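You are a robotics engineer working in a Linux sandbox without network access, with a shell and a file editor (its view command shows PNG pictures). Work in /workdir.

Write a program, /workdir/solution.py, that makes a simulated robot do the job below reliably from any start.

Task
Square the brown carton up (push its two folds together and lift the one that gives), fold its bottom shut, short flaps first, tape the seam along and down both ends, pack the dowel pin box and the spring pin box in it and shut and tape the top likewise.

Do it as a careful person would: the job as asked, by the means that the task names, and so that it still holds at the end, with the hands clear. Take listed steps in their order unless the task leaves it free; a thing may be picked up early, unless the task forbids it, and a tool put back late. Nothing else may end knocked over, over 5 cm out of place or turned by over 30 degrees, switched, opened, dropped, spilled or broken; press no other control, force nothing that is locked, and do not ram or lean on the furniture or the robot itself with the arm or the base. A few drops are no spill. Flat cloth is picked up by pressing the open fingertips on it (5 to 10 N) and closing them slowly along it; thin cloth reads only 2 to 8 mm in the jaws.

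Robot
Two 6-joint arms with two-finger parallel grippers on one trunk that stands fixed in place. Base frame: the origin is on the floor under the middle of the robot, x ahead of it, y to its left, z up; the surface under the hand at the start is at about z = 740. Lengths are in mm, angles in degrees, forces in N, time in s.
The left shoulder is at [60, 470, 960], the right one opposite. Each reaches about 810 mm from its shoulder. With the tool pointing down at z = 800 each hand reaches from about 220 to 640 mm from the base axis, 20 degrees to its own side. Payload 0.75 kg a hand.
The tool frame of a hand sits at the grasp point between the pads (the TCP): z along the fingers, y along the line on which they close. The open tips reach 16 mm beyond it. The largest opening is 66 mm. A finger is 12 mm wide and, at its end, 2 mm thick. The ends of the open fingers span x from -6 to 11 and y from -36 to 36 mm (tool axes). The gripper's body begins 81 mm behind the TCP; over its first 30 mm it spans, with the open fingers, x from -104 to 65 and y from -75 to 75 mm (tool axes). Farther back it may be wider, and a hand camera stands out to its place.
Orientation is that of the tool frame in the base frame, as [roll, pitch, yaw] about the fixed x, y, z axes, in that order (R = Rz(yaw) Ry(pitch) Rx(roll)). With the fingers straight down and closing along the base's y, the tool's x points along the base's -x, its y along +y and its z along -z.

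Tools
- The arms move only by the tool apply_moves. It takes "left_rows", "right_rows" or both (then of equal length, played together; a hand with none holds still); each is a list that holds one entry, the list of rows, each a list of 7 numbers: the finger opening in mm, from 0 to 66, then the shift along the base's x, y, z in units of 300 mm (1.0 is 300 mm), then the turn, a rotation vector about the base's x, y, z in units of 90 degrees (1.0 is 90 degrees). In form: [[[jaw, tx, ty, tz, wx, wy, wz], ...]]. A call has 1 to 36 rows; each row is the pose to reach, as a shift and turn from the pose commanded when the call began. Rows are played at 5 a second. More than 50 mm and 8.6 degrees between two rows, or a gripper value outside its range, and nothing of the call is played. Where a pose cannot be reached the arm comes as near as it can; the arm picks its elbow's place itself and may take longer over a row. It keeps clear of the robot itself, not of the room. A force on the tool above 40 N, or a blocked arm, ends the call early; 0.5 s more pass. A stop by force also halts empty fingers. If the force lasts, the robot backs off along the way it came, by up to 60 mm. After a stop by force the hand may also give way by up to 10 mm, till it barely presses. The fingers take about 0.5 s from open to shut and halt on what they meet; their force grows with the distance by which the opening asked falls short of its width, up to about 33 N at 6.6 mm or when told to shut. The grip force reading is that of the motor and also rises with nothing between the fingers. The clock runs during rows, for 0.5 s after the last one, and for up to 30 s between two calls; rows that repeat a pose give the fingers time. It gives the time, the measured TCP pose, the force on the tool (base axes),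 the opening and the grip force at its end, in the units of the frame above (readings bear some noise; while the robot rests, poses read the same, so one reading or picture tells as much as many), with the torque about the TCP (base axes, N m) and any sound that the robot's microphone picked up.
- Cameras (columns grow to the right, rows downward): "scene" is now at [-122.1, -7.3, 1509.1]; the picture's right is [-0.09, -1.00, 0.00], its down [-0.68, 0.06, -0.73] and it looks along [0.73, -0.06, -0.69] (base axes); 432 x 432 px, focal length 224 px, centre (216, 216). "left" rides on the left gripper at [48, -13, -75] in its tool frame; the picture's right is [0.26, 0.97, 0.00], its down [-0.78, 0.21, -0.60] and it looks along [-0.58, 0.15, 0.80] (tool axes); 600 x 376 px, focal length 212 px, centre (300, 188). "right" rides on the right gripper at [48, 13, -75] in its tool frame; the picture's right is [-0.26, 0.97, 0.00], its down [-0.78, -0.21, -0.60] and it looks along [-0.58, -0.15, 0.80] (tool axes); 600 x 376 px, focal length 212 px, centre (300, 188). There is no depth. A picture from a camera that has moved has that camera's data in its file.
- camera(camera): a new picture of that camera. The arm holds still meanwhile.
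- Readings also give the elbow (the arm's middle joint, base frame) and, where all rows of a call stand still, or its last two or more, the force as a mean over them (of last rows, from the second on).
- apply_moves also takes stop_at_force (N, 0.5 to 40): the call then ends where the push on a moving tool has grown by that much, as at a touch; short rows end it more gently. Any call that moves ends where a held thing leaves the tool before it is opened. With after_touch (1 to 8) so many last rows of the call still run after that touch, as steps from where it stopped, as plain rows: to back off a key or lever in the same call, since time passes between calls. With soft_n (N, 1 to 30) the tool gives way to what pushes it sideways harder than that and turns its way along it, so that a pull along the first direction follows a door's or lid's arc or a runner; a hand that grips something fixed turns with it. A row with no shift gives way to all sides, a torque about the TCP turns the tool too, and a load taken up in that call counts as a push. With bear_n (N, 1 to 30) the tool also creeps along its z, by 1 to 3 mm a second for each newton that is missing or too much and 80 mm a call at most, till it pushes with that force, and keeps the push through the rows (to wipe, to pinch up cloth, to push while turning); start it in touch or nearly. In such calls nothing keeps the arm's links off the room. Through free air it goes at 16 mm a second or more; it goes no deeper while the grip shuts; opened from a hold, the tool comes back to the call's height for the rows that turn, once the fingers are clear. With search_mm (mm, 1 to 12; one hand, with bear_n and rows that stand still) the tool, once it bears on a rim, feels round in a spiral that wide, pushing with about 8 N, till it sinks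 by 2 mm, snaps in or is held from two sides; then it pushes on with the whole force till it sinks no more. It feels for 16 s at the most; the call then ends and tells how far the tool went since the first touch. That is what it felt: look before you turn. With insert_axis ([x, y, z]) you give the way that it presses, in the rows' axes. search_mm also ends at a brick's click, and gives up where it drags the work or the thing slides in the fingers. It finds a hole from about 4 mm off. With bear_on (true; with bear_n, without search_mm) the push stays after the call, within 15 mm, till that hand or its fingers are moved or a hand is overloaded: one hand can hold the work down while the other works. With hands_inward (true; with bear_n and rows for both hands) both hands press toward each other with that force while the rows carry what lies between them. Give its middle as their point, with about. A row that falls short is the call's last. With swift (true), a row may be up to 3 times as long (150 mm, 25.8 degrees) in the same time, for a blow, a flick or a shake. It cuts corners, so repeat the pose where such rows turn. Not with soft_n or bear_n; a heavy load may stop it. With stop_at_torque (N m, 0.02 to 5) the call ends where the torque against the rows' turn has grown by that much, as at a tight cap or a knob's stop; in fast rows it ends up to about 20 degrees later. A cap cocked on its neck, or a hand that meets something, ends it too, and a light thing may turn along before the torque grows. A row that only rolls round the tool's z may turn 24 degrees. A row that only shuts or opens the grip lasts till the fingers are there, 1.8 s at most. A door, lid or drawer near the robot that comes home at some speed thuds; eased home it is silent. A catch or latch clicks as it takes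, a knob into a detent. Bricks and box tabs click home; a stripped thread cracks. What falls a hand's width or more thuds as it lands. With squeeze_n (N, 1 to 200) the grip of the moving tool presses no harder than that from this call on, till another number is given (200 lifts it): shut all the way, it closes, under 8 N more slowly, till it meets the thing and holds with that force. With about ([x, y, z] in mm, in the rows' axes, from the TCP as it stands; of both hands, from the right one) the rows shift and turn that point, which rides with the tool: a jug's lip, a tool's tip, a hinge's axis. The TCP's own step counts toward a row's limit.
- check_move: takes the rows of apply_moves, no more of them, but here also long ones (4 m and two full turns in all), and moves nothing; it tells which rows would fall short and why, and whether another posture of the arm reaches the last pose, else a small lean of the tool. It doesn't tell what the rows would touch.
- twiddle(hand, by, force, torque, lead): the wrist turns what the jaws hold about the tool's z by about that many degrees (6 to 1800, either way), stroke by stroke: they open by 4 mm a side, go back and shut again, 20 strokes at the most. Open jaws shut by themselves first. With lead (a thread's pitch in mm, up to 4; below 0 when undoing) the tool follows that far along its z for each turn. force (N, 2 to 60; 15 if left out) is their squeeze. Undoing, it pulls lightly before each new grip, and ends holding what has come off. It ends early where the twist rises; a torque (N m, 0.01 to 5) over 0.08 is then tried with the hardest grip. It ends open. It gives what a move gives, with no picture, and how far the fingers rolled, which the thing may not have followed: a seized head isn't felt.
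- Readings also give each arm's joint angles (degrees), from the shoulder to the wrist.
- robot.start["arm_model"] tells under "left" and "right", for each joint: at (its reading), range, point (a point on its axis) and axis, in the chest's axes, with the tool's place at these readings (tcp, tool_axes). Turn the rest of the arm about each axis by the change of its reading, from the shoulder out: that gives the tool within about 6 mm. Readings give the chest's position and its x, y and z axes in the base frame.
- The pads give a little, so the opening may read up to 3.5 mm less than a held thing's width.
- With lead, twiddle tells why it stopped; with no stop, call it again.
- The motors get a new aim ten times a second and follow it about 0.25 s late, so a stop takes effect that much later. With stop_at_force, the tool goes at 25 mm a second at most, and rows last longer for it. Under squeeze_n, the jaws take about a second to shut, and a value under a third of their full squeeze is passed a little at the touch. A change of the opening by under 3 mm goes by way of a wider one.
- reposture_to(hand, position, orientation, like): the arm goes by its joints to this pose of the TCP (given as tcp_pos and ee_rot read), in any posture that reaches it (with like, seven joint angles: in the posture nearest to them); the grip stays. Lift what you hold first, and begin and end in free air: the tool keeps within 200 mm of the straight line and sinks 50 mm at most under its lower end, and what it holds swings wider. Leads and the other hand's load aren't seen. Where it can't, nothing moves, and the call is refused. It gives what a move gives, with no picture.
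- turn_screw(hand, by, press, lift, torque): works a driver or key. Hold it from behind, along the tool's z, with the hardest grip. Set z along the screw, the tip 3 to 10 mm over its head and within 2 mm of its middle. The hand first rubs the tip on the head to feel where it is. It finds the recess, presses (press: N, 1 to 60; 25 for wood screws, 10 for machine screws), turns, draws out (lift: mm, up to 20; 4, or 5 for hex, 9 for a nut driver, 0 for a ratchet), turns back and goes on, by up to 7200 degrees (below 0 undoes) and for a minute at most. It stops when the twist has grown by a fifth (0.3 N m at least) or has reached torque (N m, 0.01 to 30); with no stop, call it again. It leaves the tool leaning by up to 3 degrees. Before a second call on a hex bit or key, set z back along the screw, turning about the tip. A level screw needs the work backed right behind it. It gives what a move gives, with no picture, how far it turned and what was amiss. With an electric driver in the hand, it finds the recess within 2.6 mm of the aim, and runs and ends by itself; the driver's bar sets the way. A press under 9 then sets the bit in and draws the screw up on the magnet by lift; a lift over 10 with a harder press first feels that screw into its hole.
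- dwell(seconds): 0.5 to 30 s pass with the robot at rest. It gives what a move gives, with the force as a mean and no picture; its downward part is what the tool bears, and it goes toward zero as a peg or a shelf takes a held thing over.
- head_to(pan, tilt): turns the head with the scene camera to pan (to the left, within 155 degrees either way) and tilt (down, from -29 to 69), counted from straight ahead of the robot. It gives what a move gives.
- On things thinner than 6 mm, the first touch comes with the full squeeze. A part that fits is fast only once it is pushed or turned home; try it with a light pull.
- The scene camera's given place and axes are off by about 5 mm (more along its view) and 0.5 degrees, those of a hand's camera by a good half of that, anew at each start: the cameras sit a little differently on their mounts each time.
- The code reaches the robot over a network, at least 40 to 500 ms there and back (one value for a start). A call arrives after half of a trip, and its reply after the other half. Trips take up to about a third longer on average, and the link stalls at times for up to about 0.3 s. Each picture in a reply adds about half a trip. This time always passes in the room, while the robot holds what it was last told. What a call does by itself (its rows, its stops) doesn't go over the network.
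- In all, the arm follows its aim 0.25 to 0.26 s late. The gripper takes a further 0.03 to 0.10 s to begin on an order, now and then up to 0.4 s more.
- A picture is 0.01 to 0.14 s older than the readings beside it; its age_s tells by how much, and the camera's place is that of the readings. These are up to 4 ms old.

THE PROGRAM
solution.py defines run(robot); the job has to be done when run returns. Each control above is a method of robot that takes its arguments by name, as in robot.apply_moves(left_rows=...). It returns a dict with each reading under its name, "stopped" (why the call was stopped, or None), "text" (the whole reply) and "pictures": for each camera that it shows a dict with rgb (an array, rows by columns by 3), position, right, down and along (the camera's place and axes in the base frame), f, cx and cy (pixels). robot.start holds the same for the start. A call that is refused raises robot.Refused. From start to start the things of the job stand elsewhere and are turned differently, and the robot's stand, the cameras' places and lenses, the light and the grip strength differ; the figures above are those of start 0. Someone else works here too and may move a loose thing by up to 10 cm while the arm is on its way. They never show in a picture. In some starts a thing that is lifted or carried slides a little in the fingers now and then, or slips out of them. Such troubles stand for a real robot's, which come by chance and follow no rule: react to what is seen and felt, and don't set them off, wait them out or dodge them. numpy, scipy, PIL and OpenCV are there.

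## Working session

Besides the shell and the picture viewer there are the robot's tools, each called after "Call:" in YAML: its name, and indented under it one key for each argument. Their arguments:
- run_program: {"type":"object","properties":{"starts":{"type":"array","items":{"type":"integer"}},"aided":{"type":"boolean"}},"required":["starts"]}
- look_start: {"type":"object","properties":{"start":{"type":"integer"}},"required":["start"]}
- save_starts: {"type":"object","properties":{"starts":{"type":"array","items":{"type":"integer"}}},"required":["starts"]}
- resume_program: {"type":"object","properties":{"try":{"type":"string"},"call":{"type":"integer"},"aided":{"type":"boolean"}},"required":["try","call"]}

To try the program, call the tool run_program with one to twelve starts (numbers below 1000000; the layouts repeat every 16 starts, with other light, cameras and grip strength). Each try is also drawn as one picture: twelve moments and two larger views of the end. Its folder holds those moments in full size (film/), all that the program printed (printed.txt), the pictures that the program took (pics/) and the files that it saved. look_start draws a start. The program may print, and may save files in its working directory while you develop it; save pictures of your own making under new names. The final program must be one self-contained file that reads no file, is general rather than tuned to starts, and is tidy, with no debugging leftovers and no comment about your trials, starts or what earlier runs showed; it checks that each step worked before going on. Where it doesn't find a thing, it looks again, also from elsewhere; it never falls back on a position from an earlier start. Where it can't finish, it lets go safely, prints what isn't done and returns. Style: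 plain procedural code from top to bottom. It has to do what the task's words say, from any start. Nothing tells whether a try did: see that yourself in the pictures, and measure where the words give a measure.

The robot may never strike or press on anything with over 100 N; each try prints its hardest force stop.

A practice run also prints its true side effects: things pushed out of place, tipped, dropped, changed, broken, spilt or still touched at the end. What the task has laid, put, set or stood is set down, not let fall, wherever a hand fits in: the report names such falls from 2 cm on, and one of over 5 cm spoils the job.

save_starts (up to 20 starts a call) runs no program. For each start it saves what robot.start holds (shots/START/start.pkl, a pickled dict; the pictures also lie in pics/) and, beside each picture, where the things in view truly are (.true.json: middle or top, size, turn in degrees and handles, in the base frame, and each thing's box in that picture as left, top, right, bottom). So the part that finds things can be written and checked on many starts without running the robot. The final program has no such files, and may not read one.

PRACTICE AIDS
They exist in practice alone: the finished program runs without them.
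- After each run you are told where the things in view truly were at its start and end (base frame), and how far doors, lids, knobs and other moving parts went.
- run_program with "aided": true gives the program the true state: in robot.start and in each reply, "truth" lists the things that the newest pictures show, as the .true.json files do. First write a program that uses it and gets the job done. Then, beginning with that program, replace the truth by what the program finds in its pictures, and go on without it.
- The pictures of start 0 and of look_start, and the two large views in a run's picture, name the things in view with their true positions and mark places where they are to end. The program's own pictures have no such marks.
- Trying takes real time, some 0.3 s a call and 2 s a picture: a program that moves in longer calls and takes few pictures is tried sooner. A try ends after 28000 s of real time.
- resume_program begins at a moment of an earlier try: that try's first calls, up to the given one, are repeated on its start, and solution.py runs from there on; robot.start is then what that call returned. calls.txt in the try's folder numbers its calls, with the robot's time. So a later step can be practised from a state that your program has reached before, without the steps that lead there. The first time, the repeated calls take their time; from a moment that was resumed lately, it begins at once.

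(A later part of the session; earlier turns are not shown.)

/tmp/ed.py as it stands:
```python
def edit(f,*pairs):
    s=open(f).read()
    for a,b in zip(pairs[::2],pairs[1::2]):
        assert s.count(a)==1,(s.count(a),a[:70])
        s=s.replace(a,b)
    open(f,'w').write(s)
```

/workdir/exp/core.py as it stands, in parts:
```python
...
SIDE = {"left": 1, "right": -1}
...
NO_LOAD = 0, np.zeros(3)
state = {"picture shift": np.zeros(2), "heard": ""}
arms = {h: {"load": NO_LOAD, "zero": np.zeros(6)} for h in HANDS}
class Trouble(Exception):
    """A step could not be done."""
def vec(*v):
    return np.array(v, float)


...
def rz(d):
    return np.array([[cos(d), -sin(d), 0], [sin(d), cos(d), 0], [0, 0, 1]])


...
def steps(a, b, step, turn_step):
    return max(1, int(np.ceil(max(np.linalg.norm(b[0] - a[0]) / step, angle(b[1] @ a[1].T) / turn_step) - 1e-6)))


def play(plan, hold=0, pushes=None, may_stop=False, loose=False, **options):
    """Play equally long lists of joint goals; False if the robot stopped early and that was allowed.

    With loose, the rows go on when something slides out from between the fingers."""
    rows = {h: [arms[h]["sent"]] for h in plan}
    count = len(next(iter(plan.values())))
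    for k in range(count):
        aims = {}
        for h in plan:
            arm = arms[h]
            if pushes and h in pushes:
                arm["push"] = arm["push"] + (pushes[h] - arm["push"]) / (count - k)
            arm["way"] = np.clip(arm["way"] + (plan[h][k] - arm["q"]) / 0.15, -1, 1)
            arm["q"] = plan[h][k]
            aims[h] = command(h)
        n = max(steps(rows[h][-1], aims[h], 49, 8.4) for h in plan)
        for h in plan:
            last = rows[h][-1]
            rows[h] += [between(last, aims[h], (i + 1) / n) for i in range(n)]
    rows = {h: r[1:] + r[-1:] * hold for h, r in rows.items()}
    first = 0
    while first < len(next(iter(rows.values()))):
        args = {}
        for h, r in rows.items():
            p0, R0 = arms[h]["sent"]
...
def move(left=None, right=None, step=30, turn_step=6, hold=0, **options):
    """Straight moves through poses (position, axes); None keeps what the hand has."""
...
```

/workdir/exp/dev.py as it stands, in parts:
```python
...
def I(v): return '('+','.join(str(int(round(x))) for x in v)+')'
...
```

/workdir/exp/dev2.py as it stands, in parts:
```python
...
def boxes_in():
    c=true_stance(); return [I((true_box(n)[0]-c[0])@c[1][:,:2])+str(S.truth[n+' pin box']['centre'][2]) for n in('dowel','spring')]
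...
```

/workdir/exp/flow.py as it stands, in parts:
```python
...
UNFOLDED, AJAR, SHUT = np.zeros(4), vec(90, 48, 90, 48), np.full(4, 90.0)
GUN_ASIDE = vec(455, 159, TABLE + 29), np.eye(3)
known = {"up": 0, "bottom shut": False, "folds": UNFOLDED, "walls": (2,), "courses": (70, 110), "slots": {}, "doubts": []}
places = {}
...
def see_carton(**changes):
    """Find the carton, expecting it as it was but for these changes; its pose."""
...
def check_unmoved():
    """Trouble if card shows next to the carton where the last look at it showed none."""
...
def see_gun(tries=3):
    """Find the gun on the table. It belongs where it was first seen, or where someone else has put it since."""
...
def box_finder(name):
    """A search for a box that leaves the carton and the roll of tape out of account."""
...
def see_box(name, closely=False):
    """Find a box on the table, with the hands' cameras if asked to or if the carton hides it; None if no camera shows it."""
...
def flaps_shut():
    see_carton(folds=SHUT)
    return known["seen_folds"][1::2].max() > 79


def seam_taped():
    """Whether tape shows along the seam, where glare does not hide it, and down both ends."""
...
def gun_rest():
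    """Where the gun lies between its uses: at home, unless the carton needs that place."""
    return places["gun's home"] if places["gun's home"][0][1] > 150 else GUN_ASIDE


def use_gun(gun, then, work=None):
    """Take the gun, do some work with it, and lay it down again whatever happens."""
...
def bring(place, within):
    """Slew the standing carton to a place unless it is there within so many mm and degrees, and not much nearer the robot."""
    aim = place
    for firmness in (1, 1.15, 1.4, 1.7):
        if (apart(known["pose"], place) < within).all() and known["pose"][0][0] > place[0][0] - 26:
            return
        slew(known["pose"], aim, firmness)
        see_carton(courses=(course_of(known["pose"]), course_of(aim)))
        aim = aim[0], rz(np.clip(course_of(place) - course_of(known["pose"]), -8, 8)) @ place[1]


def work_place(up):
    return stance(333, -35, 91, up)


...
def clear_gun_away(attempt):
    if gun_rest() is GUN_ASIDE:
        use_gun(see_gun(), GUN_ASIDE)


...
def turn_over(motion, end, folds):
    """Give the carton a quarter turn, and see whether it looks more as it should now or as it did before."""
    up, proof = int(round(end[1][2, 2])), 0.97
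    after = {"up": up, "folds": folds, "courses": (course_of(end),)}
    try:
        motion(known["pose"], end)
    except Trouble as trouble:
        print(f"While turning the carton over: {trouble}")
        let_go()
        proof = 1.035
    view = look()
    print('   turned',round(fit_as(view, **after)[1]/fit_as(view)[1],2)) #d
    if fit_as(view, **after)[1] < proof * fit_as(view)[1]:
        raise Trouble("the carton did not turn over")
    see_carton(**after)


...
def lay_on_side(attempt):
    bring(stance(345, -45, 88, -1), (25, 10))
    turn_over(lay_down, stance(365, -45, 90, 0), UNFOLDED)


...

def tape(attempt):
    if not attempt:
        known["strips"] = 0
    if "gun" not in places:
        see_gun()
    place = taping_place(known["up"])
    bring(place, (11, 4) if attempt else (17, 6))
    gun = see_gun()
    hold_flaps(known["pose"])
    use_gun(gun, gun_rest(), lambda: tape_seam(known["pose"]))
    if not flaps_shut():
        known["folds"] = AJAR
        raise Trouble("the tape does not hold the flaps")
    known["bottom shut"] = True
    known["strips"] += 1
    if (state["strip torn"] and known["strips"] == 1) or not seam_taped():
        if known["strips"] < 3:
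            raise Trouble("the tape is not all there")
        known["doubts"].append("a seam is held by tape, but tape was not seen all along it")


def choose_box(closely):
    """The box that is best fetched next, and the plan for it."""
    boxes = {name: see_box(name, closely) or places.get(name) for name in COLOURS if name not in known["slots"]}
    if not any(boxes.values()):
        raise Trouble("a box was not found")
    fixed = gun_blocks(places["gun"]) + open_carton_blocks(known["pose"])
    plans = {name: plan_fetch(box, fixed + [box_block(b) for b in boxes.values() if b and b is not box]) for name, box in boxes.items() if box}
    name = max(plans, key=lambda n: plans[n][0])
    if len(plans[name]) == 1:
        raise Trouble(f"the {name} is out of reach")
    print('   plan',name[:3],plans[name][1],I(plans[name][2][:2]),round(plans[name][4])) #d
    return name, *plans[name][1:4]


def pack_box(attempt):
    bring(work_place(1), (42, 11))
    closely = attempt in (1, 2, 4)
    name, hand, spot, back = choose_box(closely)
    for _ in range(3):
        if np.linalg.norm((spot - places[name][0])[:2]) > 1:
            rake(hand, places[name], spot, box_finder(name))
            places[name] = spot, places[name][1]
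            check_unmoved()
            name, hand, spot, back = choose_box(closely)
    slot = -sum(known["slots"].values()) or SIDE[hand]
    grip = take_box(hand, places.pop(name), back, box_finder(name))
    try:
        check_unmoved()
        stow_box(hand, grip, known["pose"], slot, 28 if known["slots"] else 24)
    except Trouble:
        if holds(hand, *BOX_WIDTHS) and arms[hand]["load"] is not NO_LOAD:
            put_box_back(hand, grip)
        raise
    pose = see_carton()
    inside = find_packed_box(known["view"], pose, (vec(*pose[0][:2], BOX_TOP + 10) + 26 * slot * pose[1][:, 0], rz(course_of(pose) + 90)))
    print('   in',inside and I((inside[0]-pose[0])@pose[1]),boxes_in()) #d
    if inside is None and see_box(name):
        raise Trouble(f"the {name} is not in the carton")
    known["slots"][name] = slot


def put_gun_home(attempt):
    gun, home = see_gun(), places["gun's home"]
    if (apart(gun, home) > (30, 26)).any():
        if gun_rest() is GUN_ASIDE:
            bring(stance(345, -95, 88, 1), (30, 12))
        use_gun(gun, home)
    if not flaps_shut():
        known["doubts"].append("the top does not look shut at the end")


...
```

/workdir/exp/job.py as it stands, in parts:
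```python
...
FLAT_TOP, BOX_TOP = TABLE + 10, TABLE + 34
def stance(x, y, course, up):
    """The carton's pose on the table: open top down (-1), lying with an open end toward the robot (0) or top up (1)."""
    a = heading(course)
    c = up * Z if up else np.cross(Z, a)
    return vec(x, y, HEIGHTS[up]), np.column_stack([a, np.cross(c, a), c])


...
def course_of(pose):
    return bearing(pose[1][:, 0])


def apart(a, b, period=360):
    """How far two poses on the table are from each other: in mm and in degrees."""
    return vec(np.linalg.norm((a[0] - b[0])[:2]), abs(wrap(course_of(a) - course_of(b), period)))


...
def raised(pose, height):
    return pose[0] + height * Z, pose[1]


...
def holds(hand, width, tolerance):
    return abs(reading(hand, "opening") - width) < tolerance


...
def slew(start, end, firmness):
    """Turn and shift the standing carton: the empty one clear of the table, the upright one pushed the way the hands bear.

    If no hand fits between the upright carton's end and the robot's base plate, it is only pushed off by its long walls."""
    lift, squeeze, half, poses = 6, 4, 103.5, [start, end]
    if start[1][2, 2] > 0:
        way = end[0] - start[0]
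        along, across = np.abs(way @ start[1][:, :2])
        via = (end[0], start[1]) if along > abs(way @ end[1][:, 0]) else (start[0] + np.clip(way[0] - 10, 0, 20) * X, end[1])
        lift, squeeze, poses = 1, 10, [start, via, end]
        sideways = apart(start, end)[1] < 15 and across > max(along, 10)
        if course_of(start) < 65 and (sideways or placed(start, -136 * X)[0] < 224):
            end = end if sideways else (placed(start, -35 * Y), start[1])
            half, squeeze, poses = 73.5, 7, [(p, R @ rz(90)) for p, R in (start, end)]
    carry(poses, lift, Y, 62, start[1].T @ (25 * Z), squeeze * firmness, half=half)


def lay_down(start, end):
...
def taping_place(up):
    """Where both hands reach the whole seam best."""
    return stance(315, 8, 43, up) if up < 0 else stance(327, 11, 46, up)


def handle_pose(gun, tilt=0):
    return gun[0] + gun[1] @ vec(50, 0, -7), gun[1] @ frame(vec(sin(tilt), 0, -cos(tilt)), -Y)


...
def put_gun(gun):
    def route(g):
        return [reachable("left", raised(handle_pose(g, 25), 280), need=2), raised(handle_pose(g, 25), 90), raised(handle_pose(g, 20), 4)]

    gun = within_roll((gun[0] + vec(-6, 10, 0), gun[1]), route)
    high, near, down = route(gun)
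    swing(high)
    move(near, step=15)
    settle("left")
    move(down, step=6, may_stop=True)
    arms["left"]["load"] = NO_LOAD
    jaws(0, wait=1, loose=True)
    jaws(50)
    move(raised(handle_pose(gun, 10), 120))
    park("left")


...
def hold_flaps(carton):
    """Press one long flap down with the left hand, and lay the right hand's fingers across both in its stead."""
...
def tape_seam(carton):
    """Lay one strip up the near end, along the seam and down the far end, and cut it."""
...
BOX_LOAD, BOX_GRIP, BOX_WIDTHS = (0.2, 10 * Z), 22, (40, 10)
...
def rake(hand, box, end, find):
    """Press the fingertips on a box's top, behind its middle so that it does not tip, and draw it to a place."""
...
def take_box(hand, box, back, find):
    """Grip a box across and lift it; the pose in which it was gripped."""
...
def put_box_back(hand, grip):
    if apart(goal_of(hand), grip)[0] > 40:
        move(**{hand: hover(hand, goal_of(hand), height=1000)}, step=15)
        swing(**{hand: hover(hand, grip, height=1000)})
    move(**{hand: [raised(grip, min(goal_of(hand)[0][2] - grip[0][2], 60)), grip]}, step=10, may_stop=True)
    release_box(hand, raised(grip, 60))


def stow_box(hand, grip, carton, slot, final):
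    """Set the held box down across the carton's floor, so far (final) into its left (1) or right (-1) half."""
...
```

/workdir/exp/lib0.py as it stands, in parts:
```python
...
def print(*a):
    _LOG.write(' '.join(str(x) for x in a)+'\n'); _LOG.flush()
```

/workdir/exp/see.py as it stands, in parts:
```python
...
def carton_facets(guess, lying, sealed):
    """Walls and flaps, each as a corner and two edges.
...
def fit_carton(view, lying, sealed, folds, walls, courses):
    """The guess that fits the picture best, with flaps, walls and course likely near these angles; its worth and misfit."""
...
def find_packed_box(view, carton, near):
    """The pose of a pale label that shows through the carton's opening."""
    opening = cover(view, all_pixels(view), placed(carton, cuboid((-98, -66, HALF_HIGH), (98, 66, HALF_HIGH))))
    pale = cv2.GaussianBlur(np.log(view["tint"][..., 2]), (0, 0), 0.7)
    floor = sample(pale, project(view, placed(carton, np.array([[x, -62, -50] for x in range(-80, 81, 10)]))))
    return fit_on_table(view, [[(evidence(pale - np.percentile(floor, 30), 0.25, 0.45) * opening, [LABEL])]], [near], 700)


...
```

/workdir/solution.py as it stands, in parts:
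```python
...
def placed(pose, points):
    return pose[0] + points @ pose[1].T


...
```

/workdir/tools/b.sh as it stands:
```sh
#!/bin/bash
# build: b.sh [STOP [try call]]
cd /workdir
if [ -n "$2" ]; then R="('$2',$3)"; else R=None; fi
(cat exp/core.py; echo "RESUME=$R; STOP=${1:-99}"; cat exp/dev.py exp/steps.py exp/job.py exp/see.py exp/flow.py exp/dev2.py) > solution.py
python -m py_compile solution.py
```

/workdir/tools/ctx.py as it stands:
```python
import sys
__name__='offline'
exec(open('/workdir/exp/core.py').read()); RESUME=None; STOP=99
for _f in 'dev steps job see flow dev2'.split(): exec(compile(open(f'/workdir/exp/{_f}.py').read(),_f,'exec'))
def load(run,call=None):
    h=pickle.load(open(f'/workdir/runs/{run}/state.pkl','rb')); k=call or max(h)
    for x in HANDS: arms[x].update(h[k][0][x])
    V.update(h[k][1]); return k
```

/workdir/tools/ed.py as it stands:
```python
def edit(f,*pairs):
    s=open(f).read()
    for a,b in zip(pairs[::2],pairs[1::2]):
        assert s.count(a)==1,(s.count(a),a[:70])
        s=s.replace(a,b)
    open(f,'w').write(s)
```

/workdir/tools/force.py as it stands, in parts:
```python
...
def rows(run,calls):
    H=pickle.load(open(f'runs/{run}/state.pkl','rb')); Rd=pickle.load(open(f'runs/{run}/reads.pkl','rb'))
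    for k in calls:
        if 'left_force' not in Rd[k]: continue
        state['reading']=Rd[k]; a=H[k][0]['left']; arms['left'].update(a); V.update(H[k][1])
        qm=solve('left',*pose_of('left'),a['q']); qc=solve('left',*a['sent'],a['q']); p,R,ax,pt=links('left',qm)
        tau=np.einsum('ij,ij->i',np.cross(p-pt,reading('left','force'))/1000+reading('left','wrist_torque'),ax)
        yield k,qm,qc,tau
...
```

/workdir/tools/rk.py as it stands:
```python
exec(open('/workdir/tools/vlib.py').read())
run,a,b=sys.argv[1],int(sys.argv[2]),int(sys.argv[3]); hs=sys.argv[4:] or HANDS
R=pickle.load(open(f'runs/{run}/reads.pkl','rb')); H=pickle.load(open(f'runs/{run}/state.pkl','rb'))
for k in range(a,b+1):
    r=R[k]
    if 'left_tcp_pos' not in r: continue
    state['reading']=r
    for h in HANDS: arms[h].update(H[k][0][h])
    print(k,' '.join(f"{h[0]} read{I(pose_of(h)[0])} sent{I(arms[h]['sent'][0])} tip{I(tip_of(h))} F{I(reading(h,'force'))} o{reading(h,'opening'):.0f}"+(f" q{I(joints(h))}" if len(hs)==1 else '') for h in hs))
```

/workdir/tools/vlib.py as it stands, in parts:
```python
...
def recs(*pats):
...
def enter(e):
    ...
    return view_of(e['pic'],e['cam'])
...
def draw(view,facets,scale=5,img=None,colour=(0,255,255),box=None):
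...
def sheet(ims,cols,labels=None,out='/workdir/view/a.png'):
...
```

```bash
cd /workdir; tail -12 runs/109_start323/log.txt | cut -c1-200; cat runs/109_start323/printed.txt | head; tail -4 runs/109_start323/calls.txt; ls -la runs/109_start323 | head -12; grep -c . runs/109_start323/log.txt; grep "hand out of" runs/109_start323/log.txt | head -1; python tools/rk.py 109_start323 304 316 left; python - <<'E'
import pickle
R=pickle.load(open('/workdir/runs/109_start323/reads.pkl','rb'))
print({k:v for k,v in R[312].items() if 'reach' in k or 'allow' in k})
for k in range(307,314): print(k,R[k].get('left_joint angles'))
E
grep zeros runs/109_start323/log.txt runs/108_start323/log.txt; grep "^   gun" runs/109_start323/log.txt | head -3
```

```text
[770] (121, -12, 3, -6)b(-1,0,-1) felt(133,-6,-34) true(122,10,-26) al3 gz(-3,3)
   ~rip
[771] (102, -12, 3)b(-12,4,0) felt(125,-3,-35) true(116,15,-27) al3 gz(-3,3)
   ~rip
[772] (102, -42, 3)b(-11,4,-3) felt(124,-3,-62) true(116,12,-53) al3 gz(-3,2)
   ~snap
[774] (114, -44, 78)b(-15,9,-14) felt(140,-8,-53) true(137,16,-44) al81 gz(0,4)
[775] (100, 110, 60, 200)b(-1,0,2) felt(112,201,85) true(109,221,90) al61 gz(0,4)
   left hand out of reach, approached as far as the arm can: row 1 (row 1: the arm can't take that pose from this
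Trouble while taping the bottom: a pose was out of reach
    at tape:2132 use_gun:1990 put_gun:1053 move:277 play:385 call 787
Not done: taping the bottom, laying the carton down, standing it upright, spreading the short flaps, spreading the long flaps, packing the first box, packing the second box, folding the top's short fl
789 1586.5 s apply_moves
790 1588.1 s apply_moves
791 1590.5 s apply_moves
792 1592.5 s apply_moves
total 47632
drwxr-xr-x   4 agent agent     4096 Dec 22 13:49 .
drwxr-xr-x 235 agent agent    12288 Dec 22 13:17 ..
-rw-r--r--   1 agent agent    18458 Jan  1  1970 calls.txt
drwxr-xr-x   2 agent agent     4096 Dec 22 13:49 film
-rw-r--r--   1 agent agent  1195133 Jan  1  1970 film.png
-rw-r--r--   1 agent agent    20736 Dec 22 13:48 log.txt
drwxr-xr-x   2 agent agent     4096 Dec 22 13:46 pics
-rw-r--r--   1 agent agent        0 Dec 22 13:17 printed.txt
-rw-r--r--   1 agent agent  2825282 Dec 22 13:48 reads.pkl
-rw-r--r--   1 agent agent 41769268 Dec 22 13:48 rec.pkl
-rw-r--r--   1 agent agent   104173 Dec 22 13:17 solution.py
350
   left hand out of reach, approached as far as the arm can: row 1 (row 1: the arm can't take that pose from this
304 l read(293,283,1172) sent(286,281,1184) tip(305,271,1160) F(7,-3,0) o22 q(13,-25,103,39,85,-18)
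305 l read(293,283,1172) sent(286,281,1184) tip(305,271,1160) F(6,-2,0) o22 q(13,-25,103,39,85,-18)
306 l read(293,283,1172) sent(291,280,1184) tip(305,271,1160) F(-3,2,-10) o22 q(13,-25,103,39,85,-18)
307 l read(362,434,1056) sent(364,434,1059) tip(366,430,1029) F(-1,-1,1) o22 q(14,-27,121,-12,62,-159)
308 l read(366,422,861) sent(369,422,864) tip(365,429,838) F(1,-1,3) o22 q(14,-7,145,-28,19,-141)
309 l read(374,422,777) sent(380,423,778) tip(367,429,754) F(-8,1,4) o22 q(13,13,144,-88,7,-80)
310 l read(374,423,775) sent(377,422,776) tip(366,430,753) F(-5,2,3) o22 q(13,14,144,-88,7,-80)
311 l read(375,422,776) sent(377,422,776) tip(367,429,753) F(-3,1,3) o50 q(13,14,144,-90,7,-79)
312 l read(370,423,774) sent(367,430,902) tip(363,429,752) F(-1,1,-1) o50 q(13,14,144,-76,7,-93)
313 l read(370,423,774) sent(374,422,778) tip(364,429,752) F(0,1,-4) o50 q(13,14,144,-73,7,-95)
314 l read(361,422,821) sent(357,422,823) tip(360,428,800) F(7,0,-9) o50 q(13,2,144,-25,16,-143)
315 l read(360,422,821) sent(357,422,823) tip(360,428,800) F(6,-1,-9) o50 q(13,2,144,-25,16,-143)
316 l read(358,431,1027) sent(351,431,1033) tip(364,427,1002) F(2,-2,-6) o50 q(13,-24,122,-10,62,-161)
{'left hand out of reach, approached as far as the arm can': "row 1 (row 1: the arm can't take that pose from this posture; short by 30.0 mm and 3.0 degrees)", "left joints allow a turn about the tool's z of": [90.0, -270.0]}
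307 [13.9, -26.8, 0.0, 121.0, -12.3, 60.7, -159.4]
308 [14.1, -6.5, 0.0, 145.1, -27.9, 17.7, -141.0]
309 [13.0, 13.5, 0.0, 144.1, -89.0, 7.0, -79.2]
310 [12.9, 13.8, 0.0, 144.0, -88.5, 7.0, -79.7]
311 [13.0, 13.8, 0.0, 144.0, -90.6, 7.0, -78.1]
312 [12.8, 13.8, 0.0, 144.0, -76.9, 6.8, -91.9]
313 [12.8, 13.8, 0.0, 143.9, -74.1, 6.9, -94.4]
runs/109_start323/log.txt:   zeros [-2.2  0.4  1.5  5.  -2.4 -3.6] [-1.9  0.1  0.1  2.5 -0.3 -4.7] [ 0.9 -1.3] 25.3
runs/108_start323/log.txt:   zeros [-1.3  0.4  0.6  2.2 -1.3 -0.8] [-1.2  0.3 -0.2  1.2  0.5 -4.2] [ 0.5 -2.4] 27.3
   gun (322,418,769) 1 e(5,-1,1)
   gun (314,419,769) 1 e(-3,0,1)
   gun (314,419,769) 1 e(-3,0,1)
```

```bash
cd /workdir; for f in runs/{08[5-9],09[0-9],10[0-9]}_*/log.txt; do awk -v f=$f '/^== /{s=$2; n=$3" "$4} /STOP.*left the tool/{if (s!=4 && s!=13) print f, s, n, $1,$5,$6,$7}' $f; done | cut -c6-120; grep -h "left the tool" runs/102_*/printed.txt | cut -c1-120; echo; grep -h "^   in " runs/10[014589]_*/log.txt | awk '{print ($2=="None")}' | sort | uniq -c; grep "^   in None" runs/10[014589]_*/log.txt; sed -n '/def find_packed_box/,/^def tape_contrast/p' exp/see.py
```

```text
085_start10/log.txt 3 short @75 [93] row 2 (right
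085_start12/log.txt 3 short @78 [97] row 2 (left
085_start15/log.txt 3 short @76 [93] row 2 (left
085_start7/log.txt 3 short @78 [97] row 2 (right
085_start8/log.txt 3 short @77 [95] row 2 (left
086_start10/log.txt 3 short @75 [95] row 2 (right
086_start12/log.txt 3 short @75 [94] row 2 (right
086_start15/log.txt 3 short @122 [139] row 2 (left
086_start15/log.txt 3 short @122 [140] row 2 (left
086_start7/log.txt 3 short @76 [94] row 2 (left
086_start7/log.txt 3 short @76 [95] row 2 (left
086_start8/log.txt 3 short @76 [95] row 2 (left
086_start8/log.txt 3 short @76 [96] row 2 (right
091_start216/log.txt 11 packing the [564] row 21 (right
093_start225/log.txt 1 clearing the [79] row 8 (left
094_start239/log.txt 11 packing the [456] row 10 (right
099_start256/log.txt 12 packing the [504] row 8 (left
104_start293/log.txt 11 packing the [450] row 9 (right

     86 0
def find_packed_box(view, carton, near):
    """The pose of a pale label that shows through the carton's opening."""
    opening = cover(view, all_pixels(view), placed(carton, cuboid((-98, -66, HALF_HIGH), (98, 66, HALF_HIGH))))
    pale = cv2.GaussianBlur(np.log(view["tint"][..., 2]), (0, 0), 0.7)
    floor = sample(pale, project(view, placed(carton, np.array([[x, -62, -50] for x in range(-80, 81, 10)]))))
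    return fit_on_table(view, [[(evidence(pale - np.percentile(floor, 30), 0.25, 0.45) * opening, [LABEL])]], [near], 700)


def find_held_gun(view, hold):
    """Where the roller is and how the gun is turned, in the left tool's axes; None if it is not near the expected hold."""
    p, R = felt("left")

    def held(change):
        G = matrix(np.radians(change[:3])) @ hold[1]
        return change[3:] + G @ (hold[1].T @ hold[0]), G

    def pose(change):
        roller, G = held(change)
        return p + R @ (roller - G @ ROLLER), R @ G

    red, darker = colour_of(view, "red"), cv2.blur(view["light"], (13, 13)) - view["light"]
    orange = np.maximum(colour_of(view, "orange"), -np.clip(1 + 6 * darker, 0, 1))
    layers = [(red, [HUB]), (np.maximum(red, 0), [HANDLE]), (orange, [ROLL, TAPE_RUN]), (np.clip(5 * darker - 1, -1, 3), [ROLLER_END])]
    change = np.zeros(6)
    for reach, spread, rounds in ((70, (5, 8, 5, 2, 2, 2), 8), (20, (2, 2, 2, 2, 2, 2), 14)):
        measure = solids_measure(view, layers, pose(change), reach)
        change = climb(lambda c: measure(pose(c))[0] - 40 * ((c / (5, 10, 5, 3, 3, 3)) ** 2).sum(), change, spread, rounds, 24)
    agreed, most = measure(pose(change))
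    FIT[:] = agreed, most #d
    return held(change) if agreed > 0.55 * most else None


def tape_contrast(view, middles, across):
```

```bash
cd /workdir; grep -B3 -A14 "\[564\] STOP" runs/091_start216/log.txt | cut -c1-170; for r in 094_start239:456 099_start256:504 104_start293:450; do grep -A8 "\[${r#*:}\] STOP" runs/${r%:*}/log.txt | grep -E "box|~" | cut -c1-100; done; sed -n '/^def fit_on_table/,/^def find_gun/p' exp/see.py
```

```text
   plan spr right (542,-194) 58
   closer (1,-2,-6) 2 (2924,3312) False
[561] shut: R (542,-195,781) d(-1,-3,6) F(6,4,9) o44.8
   [564] STOP stopped in row 21 (right hand): the held thing left the tool; the commanded pose is now th
Trouble while packing the first box: stopped in row 21 (right hand): the held thing left the tool; the commanded pose is now the measured one
    at pack_box:1953 stow_box:1239 swing:309 sweep:305 play:384 call 564
   fit (328,-26,95,91,-16,-61,-15,-20) 0.02 | e(-6,3,1) z792 th87 bt=-65 ft=-16 lt=-18 rt=-17
   box dow (593,88,774) e(-1,6,-1)
   box spr None true(341,-85,774)
   plan spr right (542,-194) 55
   closer (0,0,0) 0 (143,3317) True
[604] shut: R (538,-190,780) d(-4,0,5) F(-2,-2,3)
Trouble while packing the first box: the fingers did not get the box
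    at pack_box:1950 call 604
   fit (334,-25,95,92,-18,-65,-14,-13) 0.02 | e(-1,3,0) z792 th87 bt=-65 ft=-16 lt=-18 rt=-17
   box dow (592,88,774) e(-2,6,0)
   box spr None true(341,-85,774)
   plan spr right (542,-194) 51
Trouble while packing the first box: stopped in row 10 (right hand): the held thing left the tool; t
    at pack_box:1978 stow_box:1253 move:276 play:384 call 456
   box dow (592,192,774) e(4,-2,-3)
   box spr (513,-186,774) e(-10,1,1)
Trouble while packing the second box: stopped in row 8 (left hand): the held thing left the tool; th
    at pack_box:2126 stow_box:1318 move:277 play:385 call 504
   box dow (477,113,774) e(-7,-5,-11)
Trouble while packing the first box: stopped in row 9 (right hand): the held thing left the tool; th
    at pack_box:2159 stow_box:1335 move:277 play:385 call 450
   box dow (585,11,774) e(-1,1,-1)
   box spr (536,-194,774) e(4,3,2)
def fit_on_table(view, models, starts, least, share=0.58, outline=None):
    """The pose near one of these in which one of the models fits best; None if under least square mm or too small a share agree.

    The first, rough fit goes by the outline's layers if there are such."""
    def moved(pose, change):
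        return pose[0] + change[:3], rz(change[3]) @ pose[1]

    def improved(layers, pose, reach, spread, rounds):
        measure = solids_measure(view, layers, pose, reach)
        pose = moved(pose, climb(lambda c: measure(moved(pose, c))[0] - c ** 2 @ (0.2, 0.2, 5, 0.2), np.zeros(4), spread, rounds, 20))
        return (*measure(pose), pose)

    def best(fits):
        return max(fits, key=lambda fit: 2 * fit[0] - fit[1])

    def fitted(layers):
        rough = best(improved(outline or layers, pose, 45, (14, 14, 0, 12), 8) for pose in starts)
        return improved(layers, rough[2], 18, (4, 4, 3 * view["close"], 3), 14)

    if not starts:
        return None
    agreed, most, pose = best(map(fitted, models))
    FIT[:] = agreed, most #d
    return pose if agreed > max(least, share * most) else None


def find_gun(view, near=None):
```

```bash
cd /workdir; cat > tools/x8.py <<'E'
exec(open('/workdir/tools/vlib.py').read())
ims=[];lab=[]
for e in recs('109_start323'):
    if e['cam']=='scene' and e['tag']=='see_carton' and e['call']>312 and len(lab)<6:
        v=enter(e)
        g,w,m=fit_carton(v,False,False,SHUT,(90,),(45,)); g2,w2,m=fit_carton(v,False,False,AJAR,(90,),(45,))
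        print(e['call'],I(g),round(w),I(g2),round(w2))
        ims.append(draw(v,carton_facets(g2,False,False),4,box=(52,45))); lab.append(str(e['call']))
sheet(ims,3,lab)
E
python tools/x8.py
```

```text
318 (312,14,48,88,90,85,92,92) 2750 (310,13,49,89,90,55,88,32) 2725
342 (320,22,46,88,92,85,91,93) 2738 (319,22,46,88,84,52,88,31) 2724
362 (310,6,43,88,90,85,91,91) 2694 (311,7,43,88,83,54,89,30) 2686
453 (306,8,45,88,90,85,92,92) 2711 (305,7,45,89,84,51,86,31) 2699
546 (302,9,47,88,90,85,93,92) 2752 (302,9,47,88,84,52,91,31) 2726
569 (315,20,45,88,89,85,91,91) 2710 (315,20,45,89,86,52,88,30) 2692
```

View /workdir/view/a.png

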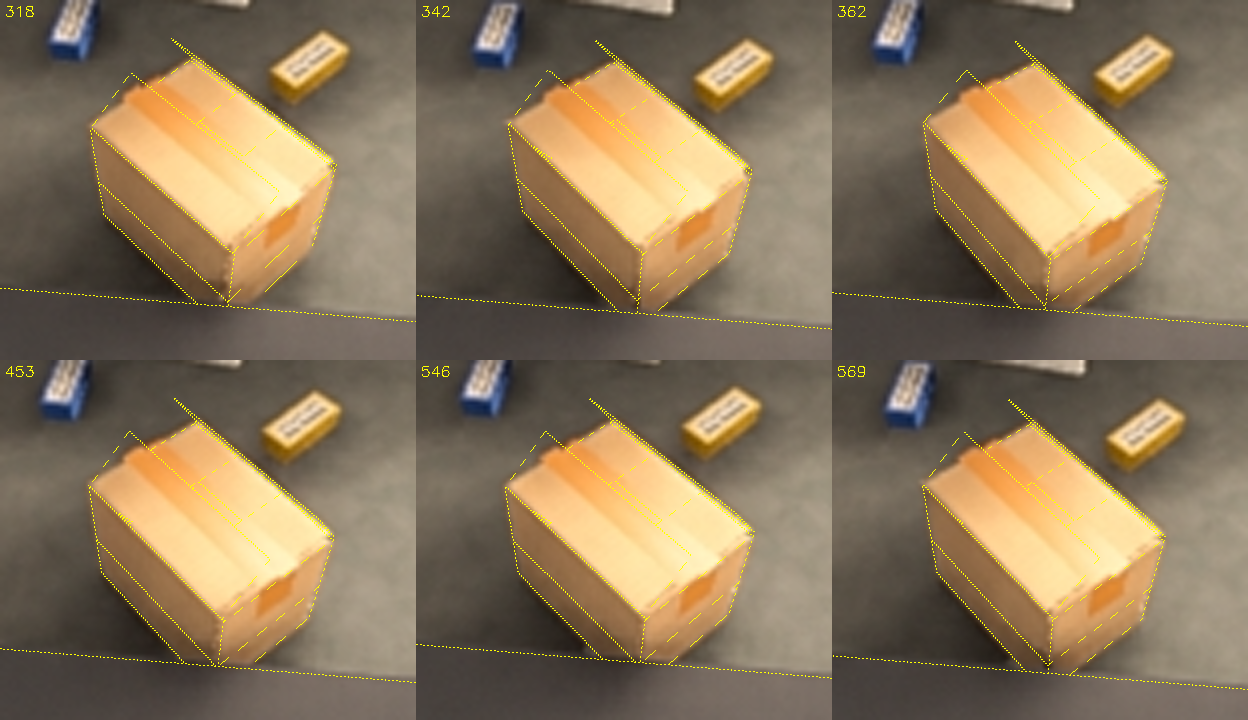

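```bash
cd /workdir; cp exp/core.py exp/core_G.py; python - <<'E'
exec(open('/workdir/tools/ed.py').read())
edit('exp/core.py',
'''        aims = {}
        for h in plan:
''','''        aims, n = {}, 1 + int(max(np.abs(plan[h][k] - arms[h]["q"]).max() for h in plan) / 12)
        for h in plan:
''',
'''        n = max(steps(rows[h][-1], aims[h], 49, 8.4) for h in plan)
''','''            n = max(n, steps(rows[h][-1], aims[h], 49, 8.4))
''')
edit('exp/job.py',
'''    move(raised(handle_pose(gun, 10), 120))
''','''    move(raised(handle_pose(gun, 10), 120), step=10)
''')
s=open('exp/flow.py').read()
a=s.index('def tape(attempt)'); b=s.index('def choose_box(')
s=s[:a]+'''def lay_strip():
    tape_seam(known["pose"])
    known.update({"strips": known["strips"] + 1, "new strip": True})


def tape(attempt):
    """Tape the seam, unless the last try left a strip that has not been looked at, and see that the strip holds."""
    if not attempt:
        known.update({"strips": 0, "new strip": False})
    if "gun" not in places:
        see_gun()
    if not known["new strip"]:
        bring(taping_place(known["up"]), (11, 4) if attempt else (17, 6))
        gun = see_gun()
        hold_flaps(known["pose"])
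        use_gun(gun, gun_rest(), lay_strip)
    if not flaps_shut():
        known.update({"folds": AJAR, "strips": 0, "new strip": False})
        raise Trouble("the tape does not hold the flaps")
    known["bottom shut"] = True
    if (state["strip torn"] and known["strips"] == 1) or not seam_taped():
        known["new strip"] = False
        if known["strips"] < 3:
            raise Trouble("the tape is not all there")
        known["doubts"].append("a seam is held by tape, but tape was not seen all along it")


'''+s[b:]
a=s.index('def pack_box(attempt)'); b=s.index('def put_gun_home(')
s=s[:a]+'''def fetch_box(closely):
    """Bring a box within reach, take it and set it into a free half of the carton; its name and that half."""
    bring(work_place(1), (42, 11))
    name, hand, spot, back = choose_box(closely)
    for _ in range(3):
        if np.linalg.norm((spot - places[name][0])[:2]) > 1:
            rake(hand, places[name], spot, box_finder(name))
            places[name] = spot, places[name][1]
            check_unmoved()
            name, hand, spot, back = choose_box(closely)
    slot = -sum(known["slots"].values()) or SIDE[hand]
    grip = take_box(hand, places.pop(name), back, box_finder(name))
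    known["last taken"] = name, slot
    try:
        check_unmoved()
        stow_box(hand, grip, known["pose"], slot, 28 if known["slots"] else 24)
    except Trouble:
        if holds(hand, *BOX_WIDTHS) and arms[hand]["load"] is not NO_LOAD:
            put_box_back(hand, grip)
        raise
    return name, slot


def box_lies_in(slot):
    p, R = pose = see_carton()
    box = find_packed_box(known["view"], pose, (vec(*p[:2], BOX_TOP + 10) + 26 * slot * R[:, 0], rz(course_of(pose) + 90)))
    print('   in',box and I((box[0]-p)@R),boxes_in()) #d
    return box is not None and slot * (box[0] - p) @ R[:, 0] > 0


def pack_box(attempt):
    """Fetch a box, unless the last try left one in the carton, and see that it lies there."""
    name, slot = known.get("last taken", (None, 0))
    if not name or name in known["slots"] or not box_lies_in(slot) or see_box(name):
        name, slot = fetch_box(attempt in (1, 2, 4))
        if not box_lies_in(slot):
            if see_box(name):
                raise Trouble(f"the {name} is not in the carton")
            known["doubts"].append(f"the {name} was set into the carton, but was not seen there")
    known["slots"][name] = slot


'''+s[b:]
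open('exp/flow.py','w').write(s)
edit('exp/flow.py',
'''    if gun_rest() is GUN_ASIDE:
        use_gun(see_gun(), GUN_ASIDE)
''','''    if gun_rest() is GUN_ASIDE and (apart(see_gun(), GUN_ASIDE) > (30, 26)).any():
        use_gun(places["gun"], GUN_ASIDE)
''',
'''    after = {"up": up, "folds": folds, "courses": (course_of(end),)}
''','''    after = {"up": up, "folds": folds, "courses": (course_of(end),)}
    if known["up"] == up:
        return
''',
'''    bring(stance(345, -45, 88, -1), (25, 10))
''','''    if known["up"]:
        bring(stance(345, -45, 88, -1), (25, 10))
''')
E
sed -n '/^def play/,/^    rows = {h: r\[1/p' exp/core.py; grep -h "^   in " runs/10[014589]_*/log.txt | awk '{print $2}' | cut -d, -f1 | tr -d '(' | sort -n | tr '\n' ' '; for s in 321 305 315 322 326; do sed -n '/== 16/,$p' runs/109_start$s/log.txt | grep -E "fit|->" | awk '{printf "%s ", $2}'; echo; done; for f in runs/109_*/log.txt; do awk '/^== 15 /{on=1} on&&/   fit/{printf "%s ", $2} on&&/   gun/{print ""; exit}' $f | sed -E 's/\(([-0-9]+,[-0-9]+,[0-9]+)[^)]*\)/\1/g' | tr '\n' '|'; done
```

```text
def play(plan, hold=0, pushes=None, may_stop=False, loose=False, **options):
    """Play equally long lists of joint goals; False if the robot stopped early and that was allowed.

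    With loose, the rows go on when something slides out from between the fingers."""
    rows = {h: [arms[h]["sent"]] for h in plan}
    count = len(next(iter(plan.values())))
    for k in range(count):
        aims, n = {}, 1 + int(max(np.abs(plan[h][k] - arms[h]["q"]).max() for h in plan) / 12)
        for h in plan:
            arm = arms[h]
            if pushes and h in pushes:
                arm["push"] = arm["push"] + (pushes[h] - arm["push"]) / (count - k)
            arm["way"] = np.clip(arm["way"] + (plan[h][k] - arm["q"]) / 0.15, -1, 1)
            arm["q"] = plan[h][k]
            aims[h] = command(h)
            n = max(n, steps(rows[h][-1], aims[h], 49, 8.4))
        for h in plan:
            last = rows[h][-1]
            rows[h] += [between(last, aims[h], (i + 1) / n) for i in range(n)]
    rows = {h: r[1:] + r[-1:] * hold for h, r in rows.items()}
-40 -39 -39 -38 -37 -37 -36 -35 -35 -35 -35 -33 -33 -32 -30 -30 -29 -26 -25 -24 -24 -24 -24 -24 -24 -23 -23 -23 -22 -22 -21 -21 -21 -20 -20 -19 -19 -19 -18 -17 -17 -17 17 19 19 20 20 21 21 22 23 23 23 23 23 24 24 25 26 28 31 34 34 35 35 36 36 36 36 37 37 37 37 37 38 38 38 38 39 39 39 39 40 40 42 43 cramped (307,18,42,93,90,85,91,93) away (318,10,46,93,91,83,90,92) cramped (337,-9,47,93,90,83,90,89) away (351,-93,86,93,91,90,92,96) (351,-93,86,93,91,84,90,90) 
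cramped (306,7,39,93,90,86,91,93) away (324,-16,40,94,87,90,90,94) (341,-38,40,94,89,89,90,93) (314,6,53,93,89,87,93,94) (319,12,36,93,90,86,88,92) cramped (336,-11,37,94,91,84,93,92) away (371,-93,85,93,91,90,90,95) (371,-93,85,92,89,88,90,95) 
cramped (310,14,43,92,91,85,90,92) away (319,5,47,93,90,84,90,93) cramped (310,13,42,93,89,88,91,92) away (331,-12,43,93,91,85,90,90) (331,-95,94,93,90,86,89,91) (331,-95,94,93,90,85,91,91) 
cramped (301,10,41,93,88,82,91,92) away (319,-10,42,92,89,84,91,91) (337,-28,45,92,92,83,90,88) (310,11,49,93,92,81,89,90) (312,11,45,93,87,82,89,89) cramped (332,-6,47,92,92,82,91,88) away (370,-92,85,94,90,86,90,95) (370,-92,85,94,89,88,90,95) 
cramped (332,-7,45,93,91,81,89,90) away (318,11,46,93,90,81,91,90) cramped (339,-9,46,93,90,82,90,90) away (359,-93,86,93,85,86,90,95) (359,-93,85,94,89,89,77,38) 
310,21,43 320,13,50 |332,-4,44 |326,4,43 |296,31,44 319,18,49 |313,15,44 |
```

```bash
cd /workdir; python - <<'E'
exec(open('/workdir/tools/ed.py').read())
edit('exp/job.py',
'''    If no hand fits between the upright carton's end and the robot's base plate, it is only pushed off by its long walls."""''',
'''    If no hand fits between the upright carton's end and the robot's base plate, it is only pushed off by its long walls.
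    Gives the pose that was aimed at."""''',
'''(placed(start, -35 * Y), start[1])''','''(placed(start, -40 * Y), rz(5) @ start[1])''',
'''squeeze * firmness, half=half)
''','''squeeze * firmness, half=half)
    return end
''')
edit('exp/flow.py',
'''    for firmness in (1, 1.15, 1.4, 1.7):''','''    for firmness in (1, 1.15, 1.3, 1.5, 1.7):''',
'''        slew(known["pose"], aim, firmness)
        see_carton(courses=(course_of(known["pose"]), course_of(aim)))
        aim = aim[0], rz(np.clip(course_of(place) - course_of(known["pose"]), -8, 8)) @ place[1]
''','''        course = course_of(slew(known["pose"], aim, firmness))
        see_carton(courses=(course_of(known["pose"]), course))
        aim = place[0], rz(np.clip(0.6 * (course - course_of(known["pose"])), -6, 6)) @ place[1]
''')
E
tools/final.sh; cp solution.py final_110.py
```

```text
unused []
undefined []
2086 lines; longest 143
```

```bash
cd /workdir; tools/b.sh; cat > tools/tr.sh <<'E'
#!/bin/bash
# troubles of the runs with this prefix
cd /workdir; for d in runs/$1*; do f=$d/log.txt; [ -f $f ] || f=$d/printed.txt; echo "# ${d#runs/}: $(tail -1 $f | cut -c1-90)"; grep -E "Trouble|While|    at |EXC|hand out of reach|STOP.*force" $f | cut -c1-150 | uniq | head -${2:-8}; done
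E
chmod +x tools/tr.sh; df -h /workdir | tail -1
```

```text
/dev/vda        252G  4.4G   77G   6% /
```

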